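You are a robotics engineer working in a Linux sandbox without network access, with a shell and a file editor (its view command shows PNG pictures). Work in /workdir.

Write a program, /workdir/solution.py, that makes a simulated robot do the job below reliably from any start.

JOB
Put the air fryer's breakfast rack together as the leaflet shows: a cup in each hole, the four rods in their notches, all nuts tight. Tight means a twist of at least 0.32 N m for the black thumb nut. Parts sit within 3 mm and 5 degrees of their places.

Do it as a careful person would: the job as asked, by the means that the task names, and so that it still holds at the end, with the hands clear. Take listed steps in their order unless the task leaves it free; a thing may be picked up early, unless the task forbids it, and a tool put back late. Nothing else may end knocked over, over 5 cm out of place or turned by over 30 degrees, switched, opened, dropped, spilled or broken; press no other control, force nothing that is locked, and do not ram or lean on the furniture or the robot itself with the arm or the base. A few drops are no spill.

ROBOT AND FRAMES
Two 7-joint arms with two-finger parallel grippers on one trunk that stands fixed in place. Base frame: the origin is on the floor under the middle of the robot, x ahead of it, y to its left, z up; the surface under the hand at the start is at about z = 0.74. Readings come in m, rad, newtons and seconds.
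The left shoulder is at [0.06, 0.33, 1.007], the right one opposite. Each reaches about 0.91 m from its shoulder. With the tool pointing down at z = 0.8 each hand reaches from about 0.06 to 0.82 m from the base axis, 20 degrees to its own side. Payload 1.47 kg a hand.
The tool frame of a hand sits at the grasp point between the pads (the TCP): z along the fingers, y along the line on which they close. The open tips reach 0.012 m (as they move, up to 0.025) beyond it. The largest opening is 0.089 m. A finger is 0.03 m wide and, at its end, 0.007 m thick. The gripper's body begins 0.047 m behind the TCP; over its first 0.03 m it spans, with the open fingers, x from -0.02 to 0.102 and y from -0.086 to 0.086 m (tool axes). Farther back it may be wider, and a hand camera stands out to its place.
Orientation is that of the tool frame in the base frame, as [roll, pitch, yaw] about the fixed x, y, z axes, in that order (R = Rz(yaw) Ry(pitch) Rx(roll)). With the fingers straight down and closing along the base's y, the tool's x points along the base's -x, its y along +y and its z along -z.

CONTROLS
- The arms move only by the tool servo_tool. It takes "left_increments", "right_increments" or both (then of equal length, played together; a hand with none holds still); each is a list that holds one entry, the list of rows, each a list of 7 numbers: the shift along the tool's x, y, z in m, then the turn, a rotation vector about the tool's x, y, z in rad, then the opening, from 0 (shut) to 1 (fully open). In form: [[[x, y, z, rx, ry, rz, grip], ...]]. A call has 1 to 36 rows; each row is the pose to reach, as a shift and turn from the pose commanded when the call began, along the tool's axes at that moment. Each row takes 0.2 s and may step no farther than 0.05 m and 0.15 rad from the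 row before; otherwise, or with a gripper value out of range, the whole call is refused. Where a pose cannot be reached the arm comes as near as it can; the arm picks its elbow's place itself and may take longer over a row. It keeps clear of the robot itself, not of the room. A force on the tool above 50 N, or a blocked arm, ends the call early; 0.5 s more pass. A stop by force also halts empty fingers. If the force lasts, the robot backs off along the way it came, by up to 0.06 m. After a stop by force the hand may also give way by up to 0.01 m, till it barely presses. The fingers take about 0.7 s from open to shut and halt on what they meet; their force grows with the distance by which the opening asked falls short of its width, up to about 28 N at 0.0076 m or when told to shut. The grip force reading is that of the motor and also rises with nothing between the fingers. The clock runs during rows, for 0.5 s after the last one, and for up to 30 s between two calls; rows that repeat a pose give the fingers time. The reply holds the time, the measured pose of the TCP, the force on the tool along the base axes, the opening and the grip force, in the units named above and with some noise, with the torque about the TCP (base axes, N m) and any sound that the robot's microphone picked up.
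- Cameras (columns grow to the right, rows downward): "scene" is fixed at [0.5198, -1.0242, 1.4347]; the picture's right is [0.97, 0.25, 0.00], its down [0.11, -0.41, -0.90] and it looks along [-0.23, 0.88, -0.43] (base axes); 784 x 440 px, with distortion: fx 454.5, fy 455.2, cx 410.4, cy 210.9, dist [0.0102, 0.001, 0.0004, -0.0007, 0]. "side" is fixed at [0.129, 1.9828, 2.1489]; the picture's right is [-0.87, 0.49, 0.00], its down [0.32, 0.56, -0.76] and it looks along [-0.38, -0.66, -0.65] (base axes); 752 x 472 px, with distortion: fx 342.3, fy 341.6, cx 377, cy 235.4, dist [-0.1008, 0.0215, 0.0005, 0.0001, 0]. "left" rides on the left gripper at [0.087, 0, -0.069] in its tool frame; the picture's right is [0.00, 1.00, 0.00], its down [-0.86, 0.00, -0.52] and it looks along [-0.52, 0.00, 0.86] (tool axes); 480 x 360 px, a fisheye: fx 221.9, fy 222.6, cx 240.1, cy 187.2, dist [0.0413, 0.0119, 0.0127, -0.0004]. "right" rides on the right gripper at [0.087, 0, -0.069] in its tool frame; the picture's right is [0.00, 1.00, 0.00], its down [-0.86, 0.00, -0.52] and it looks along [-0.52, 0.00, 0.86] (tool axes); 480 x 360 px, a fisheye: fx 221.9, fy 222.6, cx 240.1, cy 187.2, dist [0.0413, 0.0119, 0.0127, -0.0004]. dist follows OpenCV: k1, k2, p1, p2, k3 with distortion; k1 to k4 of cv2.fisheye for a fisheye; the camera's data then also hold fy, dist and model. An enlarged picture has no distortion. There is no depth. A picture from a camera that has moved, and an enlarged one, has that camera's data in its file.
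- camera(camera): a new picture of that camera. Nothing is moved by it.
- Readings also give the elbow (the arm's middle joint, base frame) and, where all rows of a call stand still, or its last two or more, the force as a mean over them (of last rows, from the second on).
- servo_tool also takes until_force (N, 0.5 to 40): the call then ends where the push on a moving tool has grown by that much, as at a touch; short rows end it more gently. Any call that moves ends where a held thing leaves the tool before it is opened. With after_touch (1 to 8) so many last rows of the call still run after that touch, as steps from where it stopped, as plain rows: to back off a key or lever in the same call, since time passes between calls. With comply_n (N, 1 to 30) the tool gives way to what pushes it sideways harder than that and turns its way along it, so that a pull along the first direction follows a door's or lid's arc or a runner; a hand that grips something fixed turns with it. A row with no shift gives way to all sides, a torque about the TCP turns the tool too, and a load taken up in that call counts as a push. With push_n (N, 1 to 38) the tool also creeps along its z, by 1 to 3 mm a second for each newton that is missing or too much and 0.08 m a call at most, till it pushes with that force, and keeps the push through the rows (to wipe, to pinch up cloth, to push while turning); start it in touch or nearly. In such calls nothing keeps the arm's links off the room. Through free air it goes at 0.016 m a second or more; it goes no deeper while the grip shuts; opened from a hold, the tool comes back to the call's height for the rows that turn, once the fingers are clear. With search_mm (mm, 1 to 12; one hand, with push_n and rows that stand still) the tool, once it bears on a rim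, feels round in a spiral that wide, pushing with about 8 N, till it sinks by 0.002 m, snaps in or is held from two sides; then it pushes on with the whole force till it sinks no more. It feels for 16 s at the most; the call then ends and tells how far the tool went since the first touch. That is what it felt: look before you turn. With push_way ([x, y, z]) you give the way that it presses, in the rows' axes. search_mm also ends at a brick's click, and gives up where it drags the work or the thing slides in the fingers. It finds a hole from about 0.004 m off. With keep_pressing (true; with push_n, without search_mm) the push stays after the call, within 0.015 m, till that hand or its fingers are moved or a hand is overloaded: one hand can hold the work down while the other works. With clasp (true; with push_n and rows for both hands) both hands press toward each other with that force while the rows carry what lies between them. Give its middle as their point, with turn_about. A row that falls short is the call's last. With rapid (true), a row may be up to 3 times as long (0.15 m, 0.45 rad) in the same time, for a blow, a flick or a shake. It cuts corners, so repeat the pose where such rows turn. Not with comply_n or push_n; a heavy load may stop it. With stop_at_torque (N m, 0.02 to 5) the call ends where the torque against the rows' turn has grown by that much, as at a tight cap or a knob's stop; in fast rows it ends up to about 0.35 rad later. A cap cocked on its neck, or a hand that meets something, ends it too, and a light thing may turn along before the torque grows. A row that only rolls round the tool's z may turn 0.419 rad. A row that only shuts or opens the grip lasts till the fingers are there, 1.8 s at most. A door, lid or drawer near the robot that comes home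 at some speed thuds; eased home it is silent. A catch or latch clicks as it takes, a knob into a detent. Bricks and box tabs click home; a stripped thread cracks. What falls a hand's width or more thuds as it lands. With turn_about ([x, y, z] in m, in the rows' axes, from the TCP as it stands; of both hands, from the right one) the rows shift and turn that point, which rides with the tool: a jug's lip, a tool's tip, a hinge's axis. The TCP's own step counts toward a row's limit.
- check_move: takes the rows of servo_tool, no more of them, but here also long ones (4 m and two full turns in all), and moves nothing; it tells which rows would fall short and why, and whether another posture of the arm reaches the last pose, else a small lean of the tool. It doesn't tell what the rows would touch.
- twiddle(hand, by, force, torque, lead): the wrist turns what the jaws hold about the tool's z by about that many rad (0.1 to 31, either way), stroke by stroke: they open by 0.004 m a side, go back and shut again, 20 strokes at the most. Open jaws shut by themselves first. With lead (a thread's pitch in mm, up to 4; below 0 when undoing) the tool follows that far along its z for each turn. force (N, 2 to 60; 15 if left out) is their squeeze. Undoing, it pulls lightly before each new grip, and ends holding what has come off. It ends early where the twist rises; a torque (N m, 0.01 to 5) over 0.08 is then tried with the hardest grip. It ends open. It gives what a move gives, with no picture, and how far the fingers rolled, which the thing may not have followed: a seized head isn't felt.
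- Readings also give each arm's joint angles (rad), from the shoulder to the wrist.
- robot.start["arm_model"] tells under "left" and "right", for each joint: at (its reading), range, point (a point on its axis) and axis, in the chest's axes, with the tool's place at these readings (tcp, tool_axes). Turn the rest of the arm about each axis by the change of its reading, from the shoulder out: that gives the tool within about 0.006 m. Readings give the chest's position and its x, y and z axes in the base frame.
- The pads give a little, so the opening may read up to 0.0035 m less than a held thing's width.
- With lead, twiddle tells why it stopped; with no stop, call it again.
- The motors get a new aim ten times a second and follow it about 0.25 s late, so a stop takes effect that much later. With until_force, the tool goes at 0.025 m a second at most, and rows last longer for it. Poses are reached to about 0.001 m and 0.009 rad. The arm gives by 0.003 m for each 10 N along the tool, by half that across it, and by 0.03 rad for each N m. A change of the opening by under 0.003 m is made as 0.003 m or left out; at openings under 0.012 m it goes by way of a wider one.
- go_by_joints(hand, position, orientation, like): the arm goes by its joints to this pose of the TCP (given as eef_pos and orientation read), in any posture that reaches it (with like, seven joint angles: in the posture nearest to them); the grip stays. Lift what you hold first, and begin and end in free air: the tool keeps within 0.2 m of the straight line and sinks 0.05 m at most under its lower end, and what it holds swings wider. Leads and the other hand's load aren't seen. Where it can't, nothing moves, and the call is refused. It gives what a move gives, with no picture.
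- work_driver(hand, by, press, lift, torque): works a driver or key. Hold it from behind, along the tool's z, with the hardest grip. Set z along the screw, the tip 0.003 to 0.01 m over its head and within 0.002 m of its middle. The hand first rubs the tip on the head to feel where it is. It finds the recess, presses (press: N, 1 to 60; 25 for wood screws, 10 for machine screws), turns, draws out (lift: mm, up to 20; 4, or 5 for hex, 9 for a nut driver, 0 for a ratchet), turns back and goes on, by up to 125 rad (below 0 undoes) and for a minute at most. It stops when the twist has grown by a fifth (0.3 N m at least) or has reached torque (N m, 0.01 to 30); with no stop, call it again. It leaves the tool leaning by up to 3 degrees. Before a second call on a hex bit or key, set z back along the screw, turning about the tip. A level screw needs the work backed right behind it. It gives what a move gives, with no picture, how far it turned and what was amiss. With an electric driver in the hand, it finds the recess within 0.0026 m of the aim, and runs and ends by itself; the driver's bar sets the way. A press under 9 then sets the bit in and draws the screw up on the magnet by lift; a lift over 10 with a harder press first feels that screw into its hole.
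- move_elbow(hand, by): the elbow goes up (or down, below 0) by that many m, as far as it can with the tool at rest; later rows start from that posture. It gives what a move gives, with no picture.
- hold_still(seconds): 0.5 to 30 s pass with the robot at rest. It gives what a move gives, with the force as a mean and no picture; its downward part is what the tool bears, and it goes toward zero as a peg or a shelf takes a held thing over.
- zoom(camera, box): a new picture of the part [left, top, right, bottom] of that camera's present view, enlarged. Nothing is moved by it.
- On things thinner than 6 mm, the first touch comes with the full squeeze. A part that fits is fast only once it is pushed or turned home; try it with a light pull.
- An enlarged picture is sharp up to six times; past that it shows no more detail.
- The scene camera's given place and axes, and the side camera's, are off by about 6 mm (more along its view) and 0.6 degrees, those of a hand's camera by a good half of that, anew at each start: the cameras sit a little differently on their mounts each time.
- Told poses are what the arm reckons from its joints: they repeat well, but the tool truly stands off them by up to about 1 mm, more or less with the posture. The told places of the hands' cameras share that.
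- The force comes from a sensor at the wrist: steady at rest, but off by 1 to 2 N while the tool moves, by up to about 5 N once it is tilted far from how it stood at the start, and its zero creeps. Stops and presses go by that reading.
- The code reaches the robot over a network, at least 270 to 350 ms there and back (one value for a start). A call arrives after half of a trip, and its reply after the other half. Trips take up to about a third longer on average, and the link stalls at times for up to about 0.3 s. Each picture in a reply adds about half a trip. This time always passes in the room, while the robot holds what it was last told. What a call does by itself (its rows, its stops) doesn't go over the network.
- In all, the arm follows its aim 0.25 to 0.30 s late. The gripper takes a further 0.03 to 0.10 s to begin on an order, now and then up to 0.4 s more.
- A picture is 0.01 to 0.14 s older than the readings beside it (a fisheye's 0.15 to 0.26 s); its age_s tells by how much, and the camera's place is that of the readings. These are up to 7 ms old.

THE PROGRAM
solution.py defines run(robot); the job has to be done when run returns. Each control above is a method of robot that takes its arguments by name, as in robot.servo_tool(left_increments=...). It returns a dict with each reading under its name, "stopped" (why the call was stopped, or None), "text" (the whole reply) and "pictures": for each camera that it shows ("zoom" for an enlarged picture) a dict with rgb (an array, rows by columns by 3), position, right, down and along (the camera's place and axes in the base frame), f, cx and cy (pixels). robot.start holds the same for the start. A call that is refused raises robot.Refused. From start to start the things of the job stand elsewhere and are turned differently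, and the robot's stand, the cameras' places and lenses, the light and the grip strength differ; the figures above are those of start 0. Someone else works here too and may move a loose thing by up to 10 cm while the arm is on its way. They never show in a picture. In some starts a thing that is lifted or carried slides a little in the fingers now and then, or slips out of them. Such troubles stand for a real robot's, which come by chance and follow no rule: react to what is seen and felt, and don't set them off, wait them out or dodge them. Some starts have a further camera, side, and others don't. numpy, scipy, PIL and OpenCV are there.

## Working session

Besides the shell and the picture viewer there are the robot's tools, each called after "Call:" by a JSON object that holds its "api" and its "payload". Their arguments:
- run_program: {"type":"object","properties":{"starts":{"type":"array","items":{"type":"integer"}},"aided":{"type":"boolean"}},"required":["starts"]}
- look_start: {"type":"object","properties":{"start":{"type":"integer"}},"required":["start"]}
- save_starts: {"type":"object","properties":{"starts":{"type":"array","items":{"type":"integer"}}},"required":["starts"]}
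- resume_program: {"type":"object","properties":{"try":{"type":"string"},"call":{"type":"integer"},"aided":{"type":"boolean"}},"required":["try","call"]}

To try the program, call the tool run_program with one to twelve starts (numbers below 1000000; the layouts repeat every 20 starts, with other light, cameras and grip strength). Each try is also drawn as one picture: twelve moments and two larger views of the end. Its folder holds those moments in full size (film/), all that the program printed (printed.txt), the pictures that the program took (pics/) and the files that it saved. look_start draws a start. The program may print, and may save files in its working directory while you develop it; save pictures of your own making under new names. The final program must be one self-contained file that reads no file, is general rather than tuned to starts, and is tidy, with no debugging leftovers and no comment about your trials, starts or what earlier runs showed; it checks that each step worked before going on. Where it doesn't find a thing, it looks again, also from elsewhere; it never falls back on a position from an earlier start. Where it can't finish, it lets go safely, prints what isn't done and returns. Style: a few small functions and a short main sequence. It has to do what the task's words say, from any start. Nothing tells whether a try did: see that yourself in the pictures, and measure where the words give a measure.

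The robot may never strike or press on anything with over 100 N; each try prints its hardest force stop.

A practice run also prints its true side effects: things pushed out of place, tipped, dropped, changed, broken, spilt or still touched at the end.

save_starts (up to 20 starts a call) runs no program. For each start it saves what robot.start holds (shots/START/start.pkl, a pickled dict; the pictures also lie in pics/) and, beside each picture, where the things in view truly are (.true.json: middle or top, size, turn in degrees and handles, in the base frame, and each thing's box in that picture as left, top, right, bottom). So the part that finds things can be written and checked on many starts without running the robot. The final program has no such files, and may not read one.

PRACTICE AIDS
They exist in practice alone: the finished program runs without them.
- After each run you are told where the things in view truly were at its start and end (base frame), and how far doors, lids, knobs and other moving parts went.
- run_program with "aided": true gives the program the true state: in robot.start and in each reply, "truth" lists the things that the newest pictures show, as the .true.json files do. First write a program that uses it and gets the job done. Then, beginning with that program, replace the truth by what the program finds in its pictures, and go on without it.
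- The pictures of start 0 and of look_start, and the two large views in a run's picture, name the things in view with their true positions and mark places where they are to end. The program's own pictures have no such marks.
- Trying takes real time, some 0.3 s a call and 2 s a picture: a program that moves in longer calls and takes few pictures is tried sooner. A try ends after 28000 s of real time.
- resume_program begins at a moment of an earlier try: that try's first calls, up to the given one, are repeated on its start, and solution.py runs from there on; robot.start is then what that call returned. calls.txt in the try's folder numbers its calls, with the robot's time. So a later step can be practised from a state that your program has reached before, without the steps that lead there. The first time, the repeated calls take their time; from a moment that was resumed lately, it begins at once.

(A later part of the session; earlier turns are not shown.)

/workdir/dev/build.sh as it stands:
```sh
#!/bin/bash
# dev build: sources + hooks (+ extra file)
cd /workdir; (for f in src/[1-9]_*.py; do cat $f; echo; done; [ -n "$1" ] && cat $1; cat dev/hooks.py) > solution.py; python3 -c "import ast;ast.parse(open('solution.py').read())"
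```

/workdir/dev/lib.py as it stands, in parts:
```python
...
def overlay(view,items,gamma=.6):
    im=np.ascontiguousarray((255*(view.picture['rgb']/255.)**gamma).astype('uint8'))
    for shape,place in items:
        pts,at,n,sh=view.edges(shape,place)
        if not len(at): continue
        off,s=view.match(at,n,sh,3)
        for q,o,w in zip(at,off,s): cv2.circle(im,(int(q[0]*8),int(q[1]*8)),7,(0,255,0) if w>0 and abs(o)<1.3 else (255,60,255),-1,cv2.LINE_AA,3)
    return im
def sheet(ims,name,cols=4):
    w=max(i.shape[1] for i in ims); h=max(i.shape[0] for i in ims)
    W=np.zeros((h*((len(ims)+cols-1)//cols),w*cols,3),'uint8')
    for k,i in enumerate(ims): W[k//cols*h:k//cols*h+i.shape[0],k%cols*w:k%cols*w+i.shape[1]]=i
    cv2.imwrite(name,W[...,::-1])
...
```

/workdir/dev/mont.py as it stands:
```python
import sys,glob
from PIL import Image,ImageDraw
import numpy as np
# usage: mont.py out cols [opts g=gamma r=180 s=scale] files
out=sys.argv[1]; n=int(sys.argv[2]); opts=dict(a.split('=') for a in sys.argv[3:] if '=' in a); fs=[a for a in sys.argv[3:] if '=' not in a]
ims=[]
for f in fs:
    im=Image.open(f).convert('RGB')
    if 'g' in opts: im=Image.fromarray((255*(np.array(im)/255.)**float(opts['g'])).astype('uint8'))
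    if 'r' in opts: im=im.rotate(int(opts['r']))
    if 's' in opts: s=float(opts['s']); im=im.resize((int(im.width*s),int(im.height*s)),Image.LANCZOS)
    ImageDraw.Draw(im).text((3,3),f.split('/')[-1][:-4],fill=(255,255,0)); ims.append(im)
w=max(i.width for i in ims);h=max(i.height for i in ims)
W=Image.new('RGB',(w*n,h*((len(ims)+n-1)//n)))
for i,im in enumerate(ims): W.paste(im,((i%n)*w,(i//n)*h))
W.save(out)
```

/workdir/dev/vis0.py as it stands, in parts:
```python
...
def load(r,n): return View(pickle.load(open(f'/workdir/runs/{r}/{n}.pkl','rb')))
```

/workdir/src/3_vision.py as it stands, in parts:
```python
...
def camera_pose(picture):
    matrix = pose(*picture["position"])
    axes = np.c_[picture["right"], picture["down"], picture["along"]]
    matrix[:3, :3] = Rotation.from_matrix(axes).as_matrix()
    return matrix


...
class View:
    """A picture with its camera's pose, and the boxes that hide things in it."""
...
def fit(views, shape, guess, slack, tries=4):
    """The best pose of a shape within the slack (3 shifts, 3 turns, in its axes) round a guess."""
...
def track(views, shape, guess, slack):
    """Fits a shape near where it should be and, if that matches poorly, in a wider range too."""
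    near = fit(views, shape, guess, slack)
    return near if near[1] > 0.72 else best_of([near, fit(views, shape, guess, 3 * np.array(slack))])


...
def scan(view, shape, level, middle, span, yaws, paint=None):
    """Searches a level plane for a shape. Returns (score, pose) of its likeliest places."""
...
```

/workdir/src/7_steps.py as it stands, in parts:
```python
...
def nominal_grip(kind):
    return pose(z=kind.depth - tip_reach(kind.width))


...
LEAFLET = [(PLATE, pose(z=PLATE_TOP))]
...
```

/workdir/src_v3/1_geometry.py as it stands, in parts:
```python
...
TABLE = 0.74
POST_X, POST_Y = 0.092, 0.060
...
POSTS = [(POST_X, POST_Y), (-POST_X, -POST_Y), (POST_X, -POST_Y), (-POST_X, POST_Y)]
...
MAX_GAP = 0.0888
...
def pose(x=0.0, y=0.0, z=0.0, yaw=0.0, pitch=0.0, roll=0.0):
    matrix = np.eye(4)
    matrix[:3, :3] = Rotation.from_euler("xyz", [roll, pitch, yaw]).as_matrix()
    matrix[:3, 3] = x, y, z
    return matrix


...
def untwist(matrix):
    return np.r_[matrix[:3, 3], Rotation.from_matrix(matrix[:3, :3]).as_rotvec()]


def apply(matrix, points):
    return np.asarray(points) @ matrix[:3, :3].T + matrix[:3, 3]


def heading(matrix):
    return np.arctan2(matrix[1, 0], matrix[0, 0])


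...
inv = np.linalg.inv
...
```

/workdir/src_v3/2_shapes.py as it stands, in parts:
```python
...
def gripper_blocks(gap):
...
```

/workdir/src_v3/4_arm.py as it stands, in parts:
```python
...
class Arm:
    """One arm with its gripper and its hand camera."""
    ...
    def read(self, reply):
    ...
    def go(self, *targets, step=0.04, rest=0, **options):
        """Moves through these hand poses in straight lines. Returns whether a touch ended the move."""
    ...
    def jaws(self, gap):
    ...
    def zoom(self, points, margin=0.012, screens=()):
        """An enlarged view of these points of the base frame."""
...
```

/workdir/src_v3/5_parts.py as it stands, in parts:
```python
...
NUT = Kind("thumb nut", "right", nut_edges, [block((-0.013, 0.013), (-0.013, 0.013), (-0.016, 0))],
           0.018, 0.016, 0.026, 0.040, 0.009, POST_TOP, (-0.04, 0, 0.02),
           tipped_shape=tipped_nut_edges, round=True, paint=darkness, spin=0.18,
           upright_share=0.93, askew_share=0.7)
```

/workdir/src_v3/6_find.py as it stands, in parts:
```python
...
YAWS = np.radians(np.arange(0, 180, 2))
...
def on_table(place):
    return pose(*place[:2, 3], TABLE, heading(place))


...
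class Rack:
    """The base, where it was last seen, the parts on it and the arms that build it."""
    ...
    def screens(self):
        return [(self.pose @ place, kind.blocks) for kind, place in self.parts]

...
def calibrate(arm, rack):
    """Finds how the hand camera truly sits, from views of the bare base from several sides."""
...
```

View /tmp/m.png

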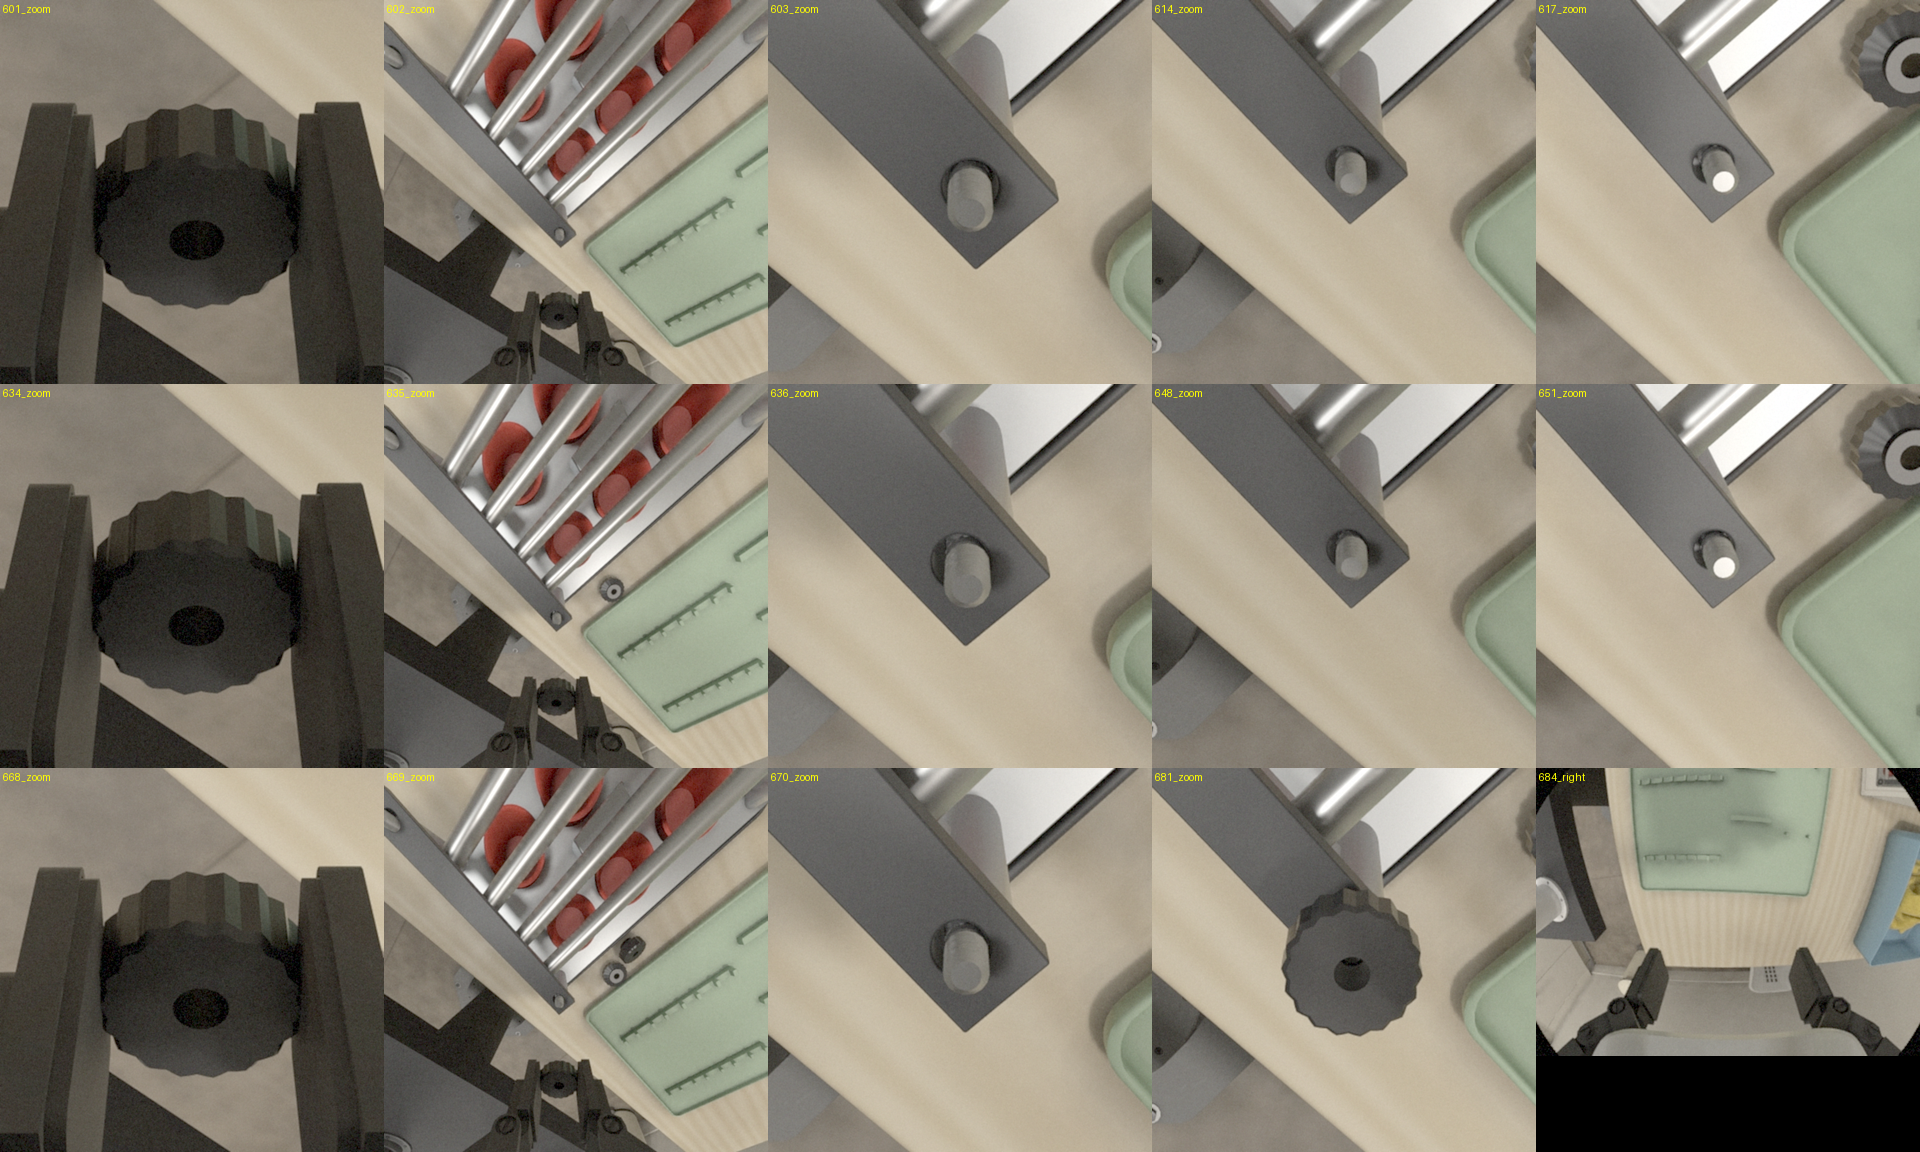

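View /tmp/m2.png

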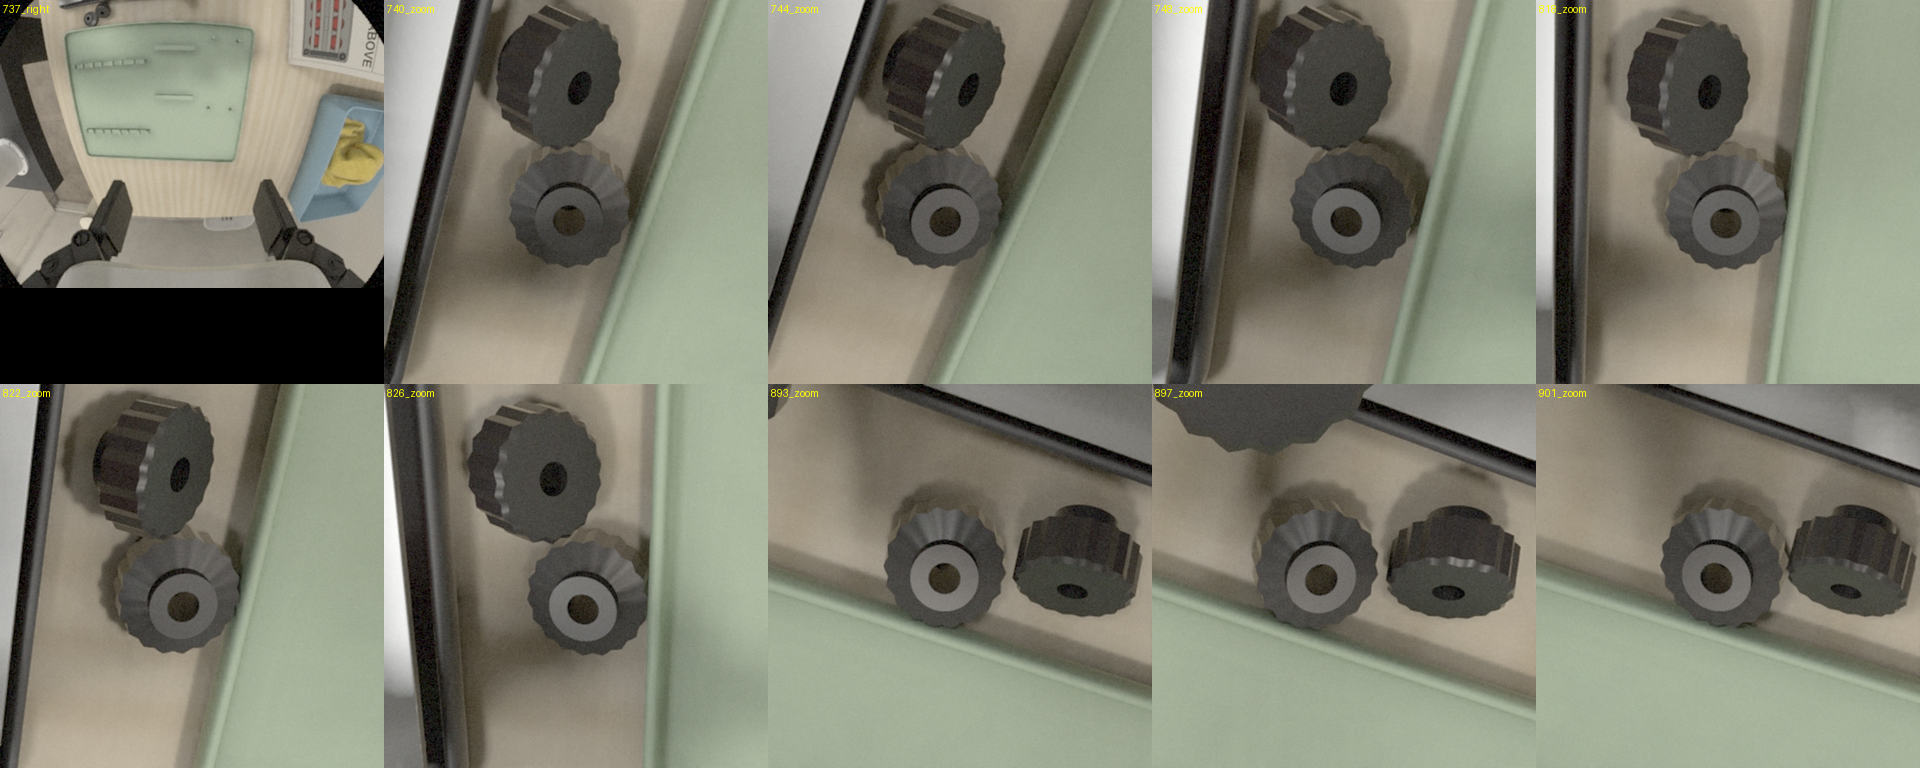

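```bash
cd /workdir; cat > /tmp/a59.py <<'E'
exec(open('/workdir/dev/lib.py').read())
for f in sorted(glob.glob('/workdir/src/[4-7]_*.py')): exec(open(f).read())
from PIL import Image
R='/workdir/runs/051_start59/pics/'
def pic(n):
    f=glob.glob(R+'%03d_*.json'%n)[-1] if isinstance(n,int) else R+n+'.json'
    p=json.load(open(f)); p['rgb']=np.array(Image.open(f[:-4]+'png').convert('RGB')); return p
print(sorted(x.split('/')[-1] for x in glob.glob(R+'0[0-3]*.png')))
d=pickle.load(open('/workdir/runs/052_start56/ck1.pkl','rb')); told=d['arms'][1]['told_mount']
def note(*a): print(*a)
class A: pass
arm=A(); arm.side='right'; arm.told_mount=arm.mount=told; arm.bearing=lambda p:0
def mk(p,gap,screens=()):
    hand=camera_pose(p)@inv(told); v=View(p,hand@arm.mount,[(hand,gripper_blocks(gap)),*screens]); v.hand=hand; return v
zs=sorted(int(x.split('/')[-1][:3]) for x in glob.glob(R+'0[0-2]*_zoom.png'))[:4]
it=iter(zs); arm.zoom=lambda *a:mk(pic(next(it)),MAX_GAP)
travel=lambda *a:None
rack=Rack((None,arm))
v=mk(pic(sorted(x.split('/')[-1][:-4] for x in glob.glob(R+'0[0-2]*_right.png'))[1]),MAX_GAP)
hit=scan(v,rim_edges,0.0123,(0.48,0.08),0.2,YAWS)[0][1]
rack.pose=on_table(fit([v],rim_edges,on_table(hit),(0.006,0.006,0.015,0,0,0.04))[0])
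calibrate(arm,rack)
pickle.dump(arm.mount,open('/tmp/mount59.pkl','wb'))
rack.parts=LEAFLET[:15]
for n in (572,573,574,601,602,603,634,668): p=pic(n); h=camera_pose(p)@inv(told); print(n,h[:3,3]*1e3,np.degrees(heading(h)))
E
python3 /tmp/a59.py; grep -n "rack base" -r runs/051_start59/* 2>/dev/null | head -2
```

```text
['000_left.png', '000_right.png', '000_scene.png', '000_side.png', '006_right.png', '010_zoom.png', '013_zoom.png', '017_zoom.png', '022_zoom.png', '026_right.png', '033_left.png', '036_zoom.png']
calibrated right [ 0.34  1.09 -2.88  1.98 -3.58  4.82] rms 0.17197314774990324 [0.8  0.8  0.79 0.8 ] [504.6  108.43] 20.84001681563729
572 [541.44  77.38 891.9 ] 40.06394135374293
573 [541.54  77.39 891.99] 40.06217380206804
574 [541.44  77.38 891.9 ] 40.06394135374293
601 [353.83 -34.58 892.06] 45.21223096777098
602 [353.83 -34.56 892.06] 45.205403383544414
603 [353.83 -34.57 892.05] 45.20645997124191
634 [353.22 -35.63 892.35] 45.32207182723049
668 [353.24 -36.19 891.  ] 45.28451522594863
```

```bash
cd /workdir; cat >> /tmp/a59.py <<'E'
def start_guess(n,post):
    h=camera_pose(pic(n))@inv(told); p=h@pose(0.04)
    return p[:2,3]
a,b=start_guess(572,0),start_guess(601,1); mid=(a+b)/2; yaw=np.arctan2(*(a-b)[::-1])-np.arctan2(POST_Y,POST_X)
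rack.pose=pose(*mid,TABLE,yaw); print(mid,np.degrees(yaw))
ims=[]
for g,k in ((572,0),(601,1),(634,1),(668,1)):
    v=mk(pic(g),0.025); pl,sh=track([v],NUT.shape,v.hand@nominal_grip(NUT),(0.005,0.001,0.004,0.015,0.08,0.18))
    print(g,'grip',untwist(inv(nominal_grip(NUT))@inv(v.hand)@pl)*1e3,round(sh,2)); ims.append(overlay(v,[(NUT.shape,pl)]))
    sc=rack.screens()+[(pl,NUT.blocks)]
    vs=[mk(pic(g+1),0.025,sc),mk(pic(g+2),0.025,sc)]
    place,share=track(vs,base_edges,rack.pose,(0.003,0.003,0.0006,0,0,0.02))
    print('  rack',untwist(inv(rack.pose)@place)*1e3,round(share,2),'post',apply(place,(*POSTS[k],0.1))*1e3)
    ims+=[overlay(x,[(base_edges,place)]) for x in vs]
    pp,s2=fit(vs[1:],post_edges,place@pose(*POSTS[k]),(0.006,0.006,0.0003,0,0,0))
    print('  post alone',pp[:3,3]*1e3,round(s2,2)); ims.append(overlay(vs[1],[(post_edges,pp)]))
    rack.pose=on_table(place)
    if k==0: rack.parts=LEAFLET[:16]
sheet(ims,'/tmp/m.png')
E
python3 /tmp/a59.py | tail -13
```

```text
[0.48 0.05] -3.203388098684792
572 grip [ 0.13  0.74  0.11 -5.97  6.6  77.77] 0.95
  rack [-0.01  0.2   0.08  0.   -0.    4.21] 0.83 post [572.01 103.83 840.08]
  post alone [571.96 103.77 740.1 ] 0.97
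601 grip [-0.15  0.61 -0.39  9.63 10.89 -8.22] 0.88
  rack [-0.2   0.34  0.05 -0.    0.    3.1 ] 0.84 post [382.04  -6.45 840.05]
  post alone [382.05  -6.44 740.07] 0.93
634 grip [  -0.74    0.66   -0.42    5.24   14.12 -127.21] 0.89
  rack [-0.27 -0.24  0.09 -0.    0.   -0.11] 0.85 post [381.75  -6.67 840.09]
  post alone [381.77  -6.66 740.11] 0.97
668 grip [ -0.06   0.68   0.13   1.24   7.59 128.73] 0.92
  rack [ 0.24 -0.03  0.08 -0.    0.    2.21] 0.83 post [382.12  -6.92 840.08]
  post alone [382.13  -6.91 740.1 ] 0.97
```

View /tmp/m.png

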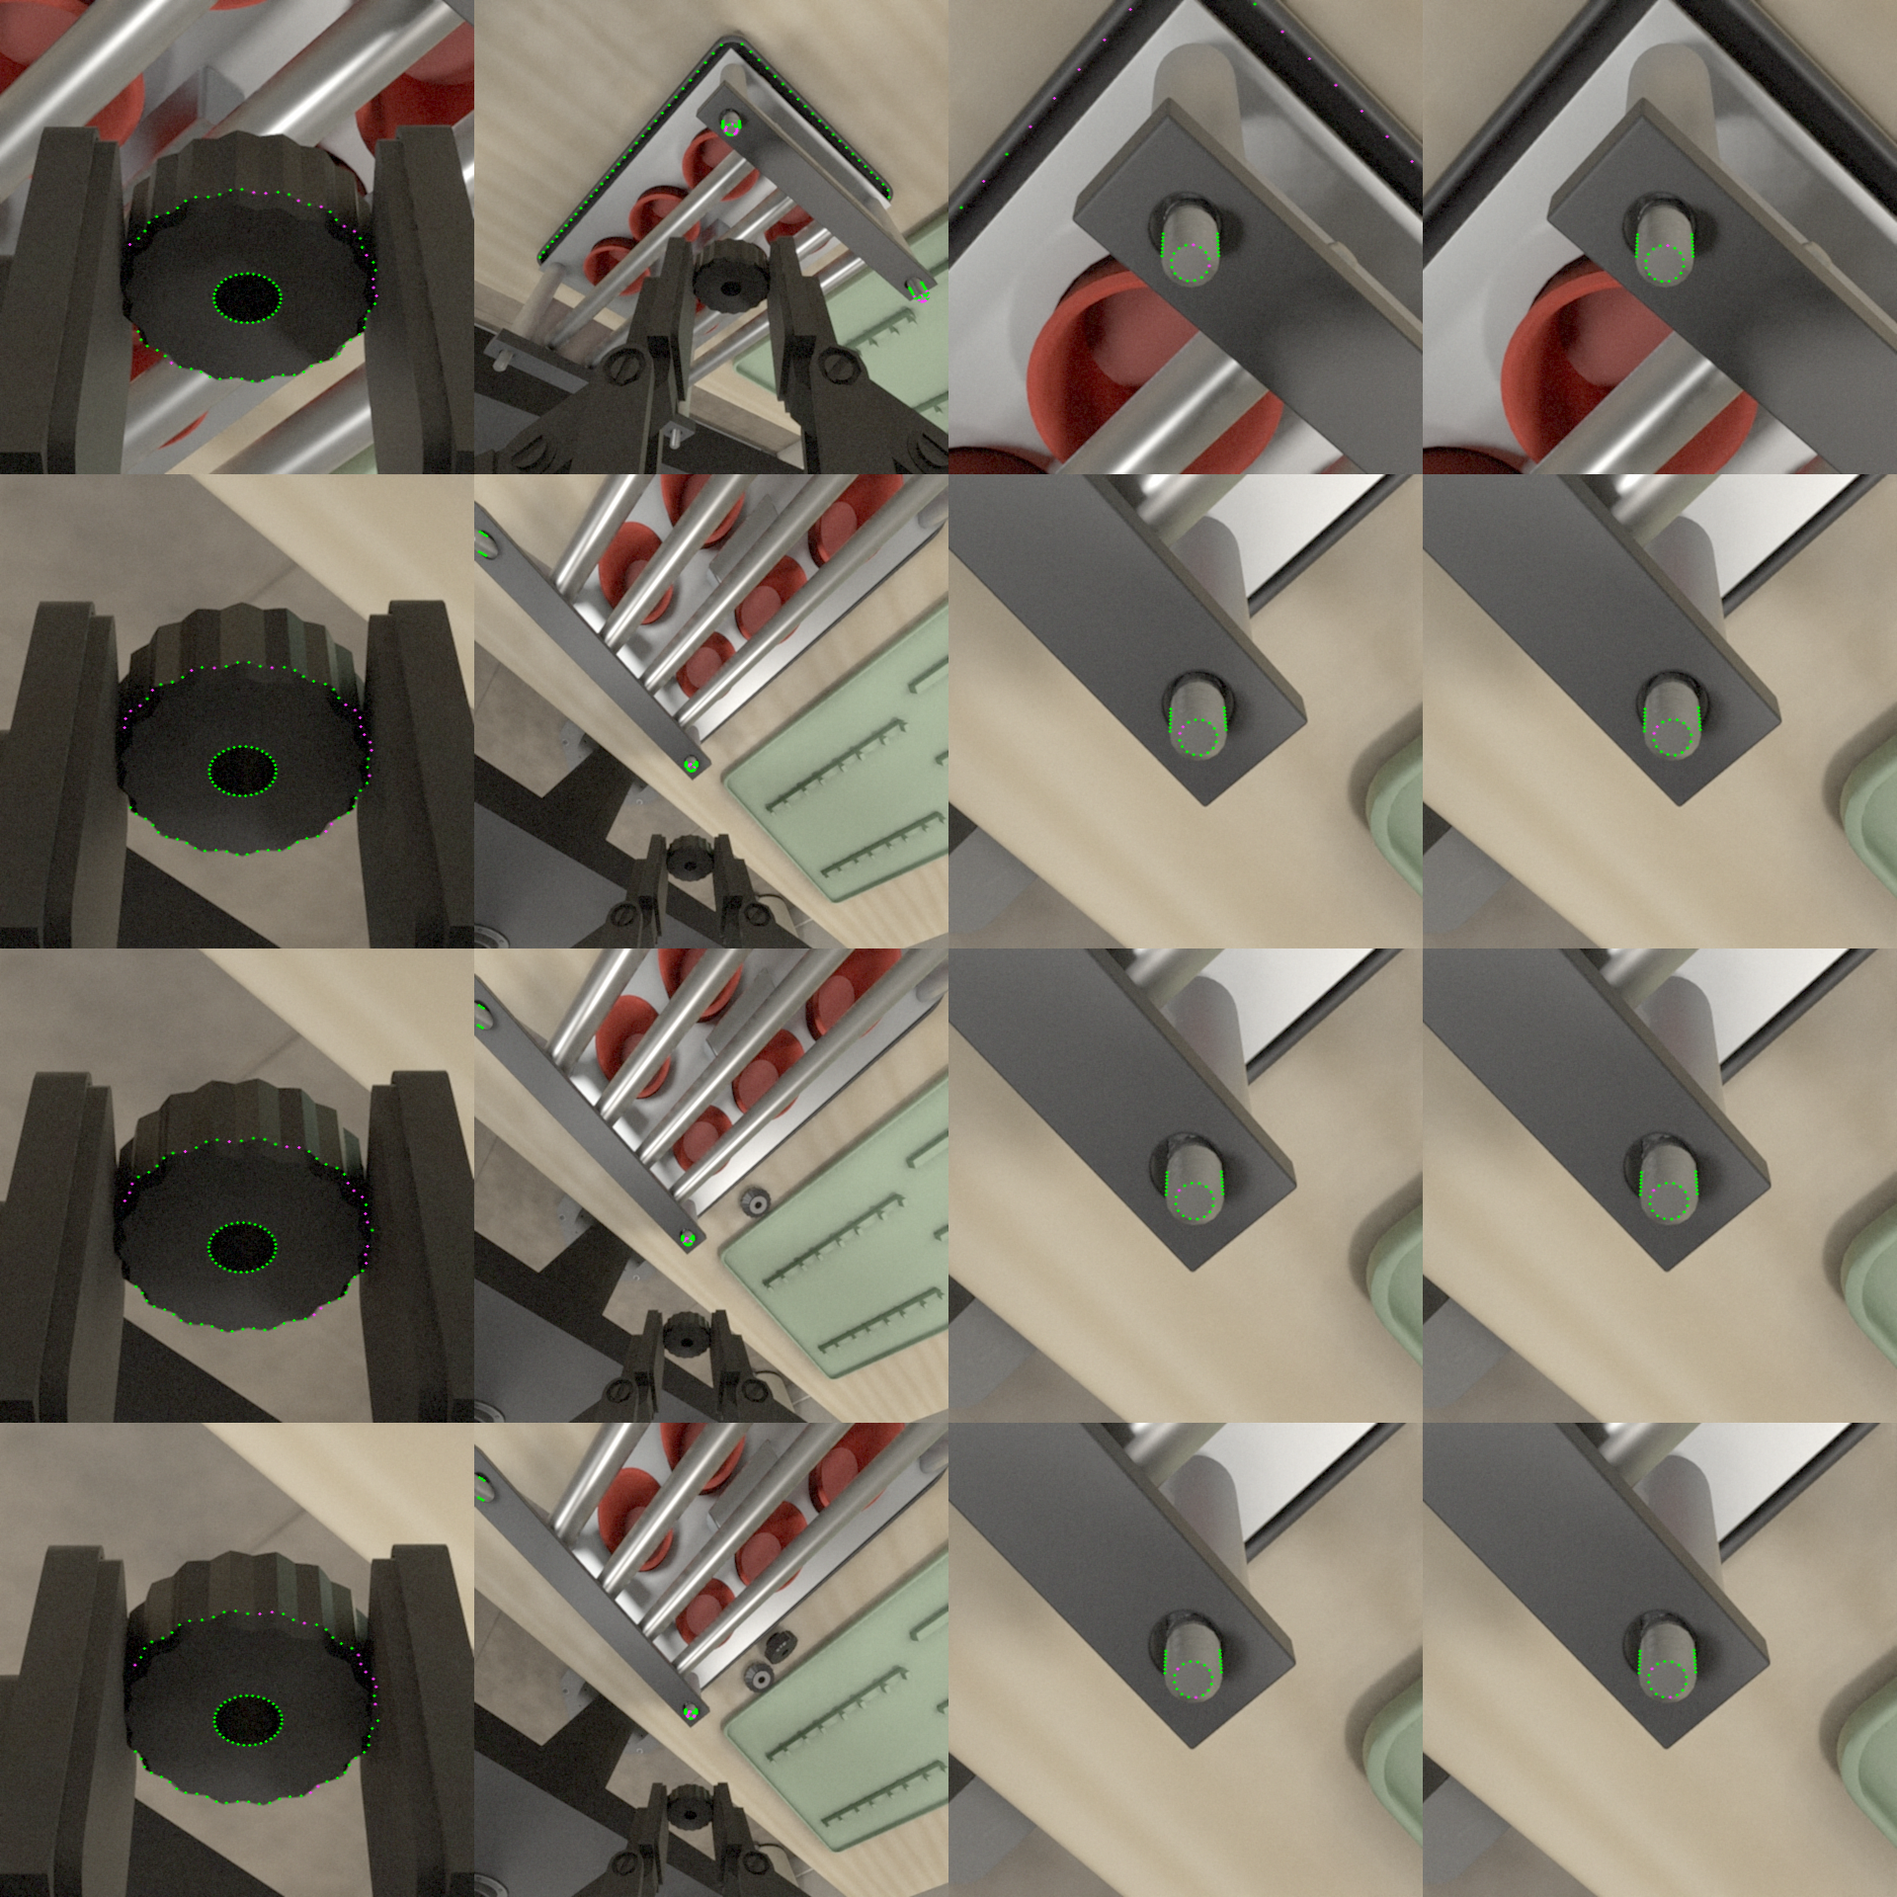

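```bash
cd /workdir; awk '{d=$2-p; p=$2; printf "%s %s %.1f | ", $1,substr($4,1,5),d; if ($4=="zoom"||$4=="camera") printf "\n"}' runs/051_start59/calls.txt | awk '$1>520 && $1<665' | cut -c1-330; cd runs; for r in 04[5-9]* 052* 03[0-9]_*; do [ -f $r/log.txt ] && awk -v r=$r '/=== step (15|16|17|18) /{on=1} /=== step 19/{on=0} on&&/ down | felt |TROUBLE/{printf "%s %s;", $4,($4=="down"?$5" "$6:$5)} END{print " <-" r}' $r/log.txt; done | cut -c1-260 | head -60
```

```text
521 zoom 0.5 | 
522 servo 2.1 | 523 servo 1.5 | 524 servo 1.5 | 525 servo 2.0 | 526 servo 1.4 | 527 servo 1.2 | 528 servo 1.4 | 529 go_by 1.3 | 530 servo 1.3 | 531 zoom 0.3 | 
532 go_by 3.2 | 533 servo 1.4 | 534 camer 0.3 | 
535 go_by 3.5 | 536 servo 1.4 | 537 zoom 0.4 | 
538 servo 1.7 | 539 servo 1.7 | 540 servo 1.7 | 541 servo 2.0 | 542 servo 1.8 | 543 servo 1.8 | 544 servo 1.6 | 545 go_by 2.6 | 546 servo 2.2 | 547 zoom 0.4 | 
548 zoom 0.7 | 
549 zoom 0.6 | 
550 servo 2.0 | 551 servo 1.5 | 552 servo 1.6 | 553 servo 1.5 | 554 servo 1.5 | 555 servo 1.5 | 556 servo 1.2 | 557 servo 1.3 | 558 go_by 1.2 | 559 servo 1.3 | 560 zoom 0.5 | 
561 go_by 1.9 | 562 servo 1.3 | 563 zoom 0.3 | 
564 go_by 3.5 | 565 servo 1.3 | 566 camer 0.4 | 
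567 go_by 3.7 | 568 servo 1.3 | 569 zoom 0.4 | 
570 servo 2.1 | 571 servo 1.8 | 572 servo 1.8 | 573 servo 1.9 | 574 servo 1.7 | 575 servo 1.7 | 576 servo 1.7 | 577 go_by 2.0 | 578 servo 1.4 | 579 zoom 0.3 | 
580 zoom 0.8 | 
581 zoom 0.5 | 
582 servo 2.0 | 583 servo 1.6 | 584 servo 1.5 | 585 servo 1.6 | 586 servo 1.5 | 587 servo 1.5 | 588 servo 1.5 | 589 servo 1.2 | 590 servo 1.6 | 591 go_by 1.3 | 592 servo 1.5 | 593 zoom 0.4 | 
594 go_by 1.7 | 595 servo 1.3 | 596 zoom 0.4 | 
597 go_by 3.5 | 598 servo 1.4 | 599 camer 0.3 | 
600 go_by 3.3 | 601 servo 1.3 | 602 zoom 0.4 | 
603 servo 1.6 | 604 servo 1.7 | 605 servo 1.7 | 606 servo 1.9 | 607 servo 1.7 | 608 servo 1.7 | 609 servo 1.6 | 610 go_by 2.0 | 611 servo 1.3 | 612 zoom 0.4 | 
613 zoom 0.7 | 
614 zoom 0.6 | 
615 servo 2.1 | 616 servo 1.6 | 617 servo 1.6 | 618 servo 1.6 | 619 servo 1.6 | 620 servo 1.5 | 621 servo 1.1 | 622 servo 1.6 | 623 go_by 1.2 | 624 servo 1.3 | 625 zoom 0.5 | 
626 go_by 3.1 | 627 servo 1.4 | 628 camer 0.4 | 
629 go_by 3.3 | 630 servo 1.3 | 631 zoom 0.4 | 
632 servo 1.5 | 633 go_by 1.2 | 634 servo 1.3 | 635 zoom 0.3 | 
636 servo 1.3 | 637 go_by 1.3 | 638 servo 1.3 | 639 zoom 0.4 | 
640 servo 11.6 | 641 go_by 2.5 | 642 servo 1.4 | 643 zoom 0.3 | 
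644 servo 1.5 | 645 go_by 1.3 | 646 servo 1.3 | 647 zoom 0.4 | 
648 servo 1.3 | 649 go_by 2.6 | 650 servo 1.3 | 651 zoom 0.3 | 
652 servo 12.4 | 653 go_by 2.6 | 654 servo 1.3 | 655 zoom 0.4 | 
656 servo 1.5 | 657 go_by 1.2 | 658 servo 1.3 | 659 zoom 0.4 | 
660 servo 1.3 | 661 go_by 1.4 | 662 servo 1.3 | 663 zoom 0.5 | 
664 servo 11.6 | 665 go_by 2.9 | 666 servo 2.2 | 667 zoom 0.5 | 
 <-045_start32
 <-045_start46
 <-045_start55
 <-046_start32
 <-046_start55
 <-047_start32
 <-047_start55
 <-048_start32
 <-048_start55
down 5 0.0122;down 5 -0.1876;down 5 3.6365;down 10 -0.7635;down 5 -0.2011; <-049_start26
down 5 0.6841;down 5 -0.707;down 5 3.8272;down 10 -0.3728;down 5 0.5014; <-049_start32
down 5 0.2263;down 5 -0.8101;down 5 -0.5395;down 5 3.8336;down 10 -0.1664; <-049_start39
down 5 -0.4047;down 5 -0.0527;down 5 0.0583;down 5 3.9027;down 10 0.0027; <-049_start41
down 5 3.5055;down 10 -0.8945;down 5 0.637;down 5 -0.1136;down 5 3.9957;down 10 -0.0043; <-049_start46
down 5 -0.0825;down 5 0.001;down 5 0.0612;down 5 0.1803; <-049_start55
down 5 0.1307;down 5 -0.0676;down 5 -0.3312;down 5 3.6804;down 10 3.0804;felt -0.6196; <-052_start56
down 5 0.3693;down 5 3.6367;down 10 -0.9633;down 5 0.2566;down 5 -0.106; <-030_start32
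down 5 -0.2549;down 5 0.1211;down 5 -0.4507;down 5 0.3524; <-030_start33
down 5 0.2423;down 5 0.3506;down 5 -0.0717;down 5 -0.4566; <-030_start34
down 5 3.8183;down 10 -0.3817;down 5 -0.0555;down 5 -0.0059;down 5 -0.1712; <-030_start35
down 5 0.123;down 5 -0.2289;down 5 -0.2358;down 5 0.0988; <-030_start36
down 5 -0.1703;down 5 0.0395;down 5 -0.1202;down 5 0.0125; <-030_start37
down 5 -0.2;down 5 0.1956;down 5 -0.0217;down 5 0.0606; <-030_start38
down 5 4.6331;down 10 4.6331;felt -0.2669;down 5 3.9889;down 10 3.7889;felt -0.5111;down 5 0.066;down 5 3.7926;down 10 3.7926;felt -1.1074; <-030_start39
down 5 0.0216;down 5 2.9791;down 10 4.2791;felt -0.3209;down 5 0.2947;down 5 0.2846; <-030_start40
down 5 -0.1857;down 5 0.2527;down 5 0.1272;down 5 1.6153; <-030_start41
down 5 0.0201;down 5 -0.3043;down 5 -0.2167;down 5 -0.1612; <-030_start42
down 5 0.1016;down 5 -0.5473;down 5 0.0151;down 5 0.1514; <-030_start43
 <-032_start20
 <-032_start21
 <-032_start22
 <-032_start23
 <-032_start24
 <-032_start25
 <-033_start25
down 5 4.0478;down 10 -0.1522;down 5 0.3903;down 5 -0.1266;down 5 3.8855;down 10 -0.1145; <-034_start31
 <-035_start20
TROUBLE dropped;TROUBLE the;TROUBLE the;down 5 -0.3291;down 5 -0.6536;TROUBLE dropped;down 5 -0.5275;TROUBLE dropped;down 5 -0.2013; <-035_start21
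TROUBLE dropped;down 5 -0.0012;down 5 0.3757;down 5 4.1194;down 10 -0.2806;TROUBLE the;TROUBLE dropped;down 5 -0.3003; <-035_start22
 <-035_start23
 <-035_start24
 <-035_start25
down 5 3.7558;down 10 -0.4442;TROUBLE dropped;down 5 -0.5036;TROUBLE dropped;TROUBLE the;down 5 -0.4492;TROUBLE dropped;down 5 -3.4586;TROUBLE the;TROUBLE no;TROUBLE no;TROUBLE no; <-035_start26
 <-035_start27
 <-036_start28
 <-036_start29
 <-036_start30
 <-036_start31
 <-036_start33
 <-036_start34
 <-036_start36
 <-036_start38
 <-037_start20
 <-037_start21
 <-037_start23
 <-037_start24
 <-037_start26
 <-037_start27
 <-038_start24
 <-039_start26
```

```bash
cd /workdir; cat > /tmp/p59.py <<'E'
def run(robot):
    r=robot.start; print(r['text'][:1500])
    arm=Arm.__new__(Arm); arm.robot=robot; arm.side='right'; arm.sign=-1; arm.read(r); arm.aim=arm.pose.copy(); arm.grip=None
    d=pickle.load(open('/workdir/runs/052_start56/ck1.pkl','rb'))['arms'][1]
    arm.told_mount=d['told_mount']; arm.mount=pickle.load(open('/tmp/mount59.pkl','rb'))
    arm.lens=robot.camera(camera='right')['pictures']['right']
    def shot(tag):
        print(tag,arm.pose[:3,3]*1e3,np.degrees(Rotation.from_matrix(arm.pose[:3,:3]).as_euler('xyz')),arm.gap,arm.squeeze,arm.force,arm.torque)
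        arm.zoom(np.array([[0.382,-0.0065,0.83],[0.382,-0.0065,0.855]]),0.02)
    shot('start')
    robot.zoom(camera='scene',box=[250,120,480,260])
    arm.jaws(0.031); shot('open')
    for k in range(3):
        arm.go(arm.aim@pose(z=0.0133),step=0.015); shot('up')
E
dev/build.sh /tmp/p59.py
```

```text
(no output)
```

Call:
{"api": "resume_program", "payload": {"try": "051_start59", "call": 553}}

```text
start 59: the program ran to its end; ended at 874 s after 11 calls; force stops 0; side effects: none; picture: runs/053_start59/film.png
truly, at the start (base frame, m): rack base middle [0.505, 0.107, 0.79], turned 21.0 degrees; cup plate middle [0.6, 0.365, 0.766], turned -90.0 degrees; egg cup middle [0.475, 0.441, 0.759], turned -90.0 degrees; egg cup middle [0.475, 0.365, 0.759], turned -90.0 degrees; egg cup middle [0.475, 0.289, 0.759], turned -90.0 degrees; egg cup middle [0.401, 0.441, 0.759], turned -90.0 degrees; egg cup middle [0.401, 0.365, 0.759], turned -90.0 degrees; egg cup middle [0.401, 0.289, 0.759], turned -90.0 degrees; side frame middle [0.665, -0.164, 0.775], turned -93.0 degrees; keeper bar middle [0.583, -0.16, 0.756], turned -93.0 degrees; side frame middle [0.625, -0.162, 0.775], turned -93.0 degrees; keeper bar middle [0.545, -0.158, 0.756], turned -93.0 degrees; sausage rod middle [0.502, -0.2, 0.758], turned -3.0 degrees; sausage rod middle [0.464, -0.198, 0.758], turned -3.0 degrees; sausage rod middle [0.426, -0.196, 0.758], turned -3.0 degrees; sausage rod middle [0.388, -0.194, 0.758], turned -3.0 degrees
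truly, at the end (base frame, m): rack base middle [0.478, 0.048, 0.79], turned -3.0 degrees; cup plate middle [0.477, 0.047, 0.769], turned 177.0 degrees; egg cup middle [0.479, 0.079, 0.759], turned 160.0 degrees; egg cup middle [0.532, 0.077, 0.759], turned 82.0 degrees; egg cup middle [0.475, 0.014, 0.759], turned -177.0 degrees; egg cup middle [0.53, 0.012, 0.759], turned 69.0 degrees; egg cup middle [0.423, 0.017, 0.759], turned -100.0 degrees; egg cup middle [0.426, 0.081, 0.759], turned -85.0 degrees; side frame middle [0.386, 0.052, 0.792], turned -93.0 degrees; keeper bar middle [0.386, 0.053, 0.827], turned -93.0 degrees; side frame middle [0.57, 0.042, 0.792], turned -93.0 degrees; keeper bar middle [0.569, 0.044, 0.827], turned -93.0 degrees; sausage rod middle [0.476, 0.007, 0.814], turned -93.0 degrees; sausage rod middle [0.477, 0.033, 0.814], turned -93.0 degrees; sausage rod middle [0.478, 0.06, 0.814], turned -93.0 degrees; sausage rod middle [0.48, 0.088, 0.814], turned -93.0 degrees
clock: 865.2
left_eef_pos: [0.361, 0.4793, 1.0198]
left_orientation: [3.14, -0.004, -0.005]
left_ft_force: [0.3, 1.2, -0.7]
left_ft_torque: [-0.17, 0.04, -0.04]
left_finger_gap: 0.0888
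left_gripper_force: 0.0
left_joint angles: [-0.438, -0.489, -0.021, 2.349, -0.005, 1.278, -0.459]
left_elbow: [-0.023, 0.2921, 1.2901]
right_eef_pos: [0.3819, -0.007, 0.867]
right_orientation: [3.129, -0.004, 0.794]
right_ft_force: [0.7, 0.1, -7.9]
right_ft_torque: [-0.01, 0.12, 0.0]
right_finger_gap: 0.0256
right_gripper_force: 27.8
right_joint angles: [0.738, 0.087, 0.054, 2.246, -0.024, 0.806, 0.016]
right_elbow: [0.1151, -0.2758, 1.2941]
right joints allow a turn about the tool's z of: [2.967, -2.967]
chest position: [0.0, -0.0001, 1.0068]
chest axes: [[1.0, 0.0, -0.0001], [0.0, 1.0, 0.0], [0.0001, 0.0, 1.0]]
stopped in row 2 (right hand): the force on the tool changed by as much as was asked; the commanded pose now lies on the row's line, as far along as the tool got
start [381.9  -7.  867. ] [-0.72 -0.23 45.49] 0.0256 27.8 [ 0.7  0.1 -7.9] [-0.01  0.12  0.  ]
open [382.4  -6.6 871. ] [-0.78 -0.52 45.49] 0.0304 0.0 [ 0.2 -0.2 -0.5] [ 0.01  0.01 -0.02]
up [382.3  -6.6 885. ] [-0.78 -0.63 45.38] 0.0304 0.1 [ 0.1 -0.1 -0.5] [ 0.    0.02 -0.01]
up [381.7  -6.  897.8] [-0.78 -0.63 45.49] 0.0304 0.1 [ 0.4 -0.3 -0.3] [ 0.02  0.06 -0.02]
up [381.8  -6.6 911. ] [-0.78 -0.63 45.38] 0.0304 0.1 [-0.1 -0.1 -0.5] [ 0.   -0.01 -0.01]
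real 507
```

```bash
cd /workdir; P=runs/053_start59/pics; ls $P/*.png | tail; python3 dev/mont.py /tmp/m.png 3 g=0.55 $(ls $P/*zoom.png | tail -6); grep -A3 " over " runs/052_start56/log.txt | tail -24 | cut -c1-200
```

```text
runs/053_start59/pics/609_right.png
runs/053_start59/pics/610_zoom.png
runs/053_start59/pics/611_zoom.png
runs/053_start59/pics/613_zoom.png
runs/053_start59/pics/615_zoom.png
runs/053_start59/pics/617_zoom.png
runs/053_start59/pics/619_zoom.png
[513 797s f134] over [ 0.38 -0.25  0.01 -1.04  0.79 -0.61] [-0.7 -0.4 -0.8]
[514 799s f134] down 5 0.9046 [-0.3 -0.4  0. ] [ 0.14 -0.05  0.  ]
[515 801s f134] jaws 0.021 0.0212 0.0
[522 807s f135] keeper bar seated [ 0.81 -0.36 -0.23 -0.08 -0.74  0.54] 0.86
--
[543 837s f146] over [-0.05 -0.21 -0.37 -1.24  1.52 -0.64] [-0.3 -0.7 -0.4]
[544 838s f146] down 5 0.1307 [-0.4 -0.5  0.1] [ 0.09 -0.06  0.  ]
[545 840s f146] jaws 0.031 0.0302 0.0
[551 848s f147] thumb nut seated [  0.91  -0.06   0.28   0.     0.03 -82.17] 0.99
--
[571 878s f158] over [-0.05  0.04  0.13 -0.26 -0.49  4.75] [-0.6 -0.6 -0.5]
[572 880s f158] down 5 -0.0676 [-0.6 -1.   0.1] [ 0.11 -0.01  0.01]
[573 881s f158] jaws 0.031 0.031 0.1
[579 888s f159] thumb nut seated [ 0.36  0.14  0.07 -0.07 -0.04 70.86] 0.96
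--
[600 918s f170] over [ 0.09 -0.1  -0.43 -1.26 -2.37 -1.59] [-0.6 -0.7 -0.6]
[601 920s f170] down 5 -0.3312 [-0.9 -0.6 -0.2] [ 0.08 -0.08  0.  ]
[602 922s f170] jaws 0.031 0.0313 0.0
[608 928s f171] thumb nut seated [ 0.88  0.19  0.33 -0.02  0.16 94.92] 0.96
--
[638 984s f232] over [ 0.46 -0.04 -0.12  0.36  5.58  0.17] [-0.7 -0.5 -0.3]
[639 985s f232] down 5 3.6804 [-0.9 -1.  -0.1] [ 0.08 -0.06  0.  ]
[640 986s f232] down 10 3.0804 [-0.7 -0.9 -0.8] [ 0.06 -0.04  0.  ]
[641 1004s f232] TEXT servo_tool ['the right tool went since the first touch: [0.0009, -0.0012, 0.0]']
```

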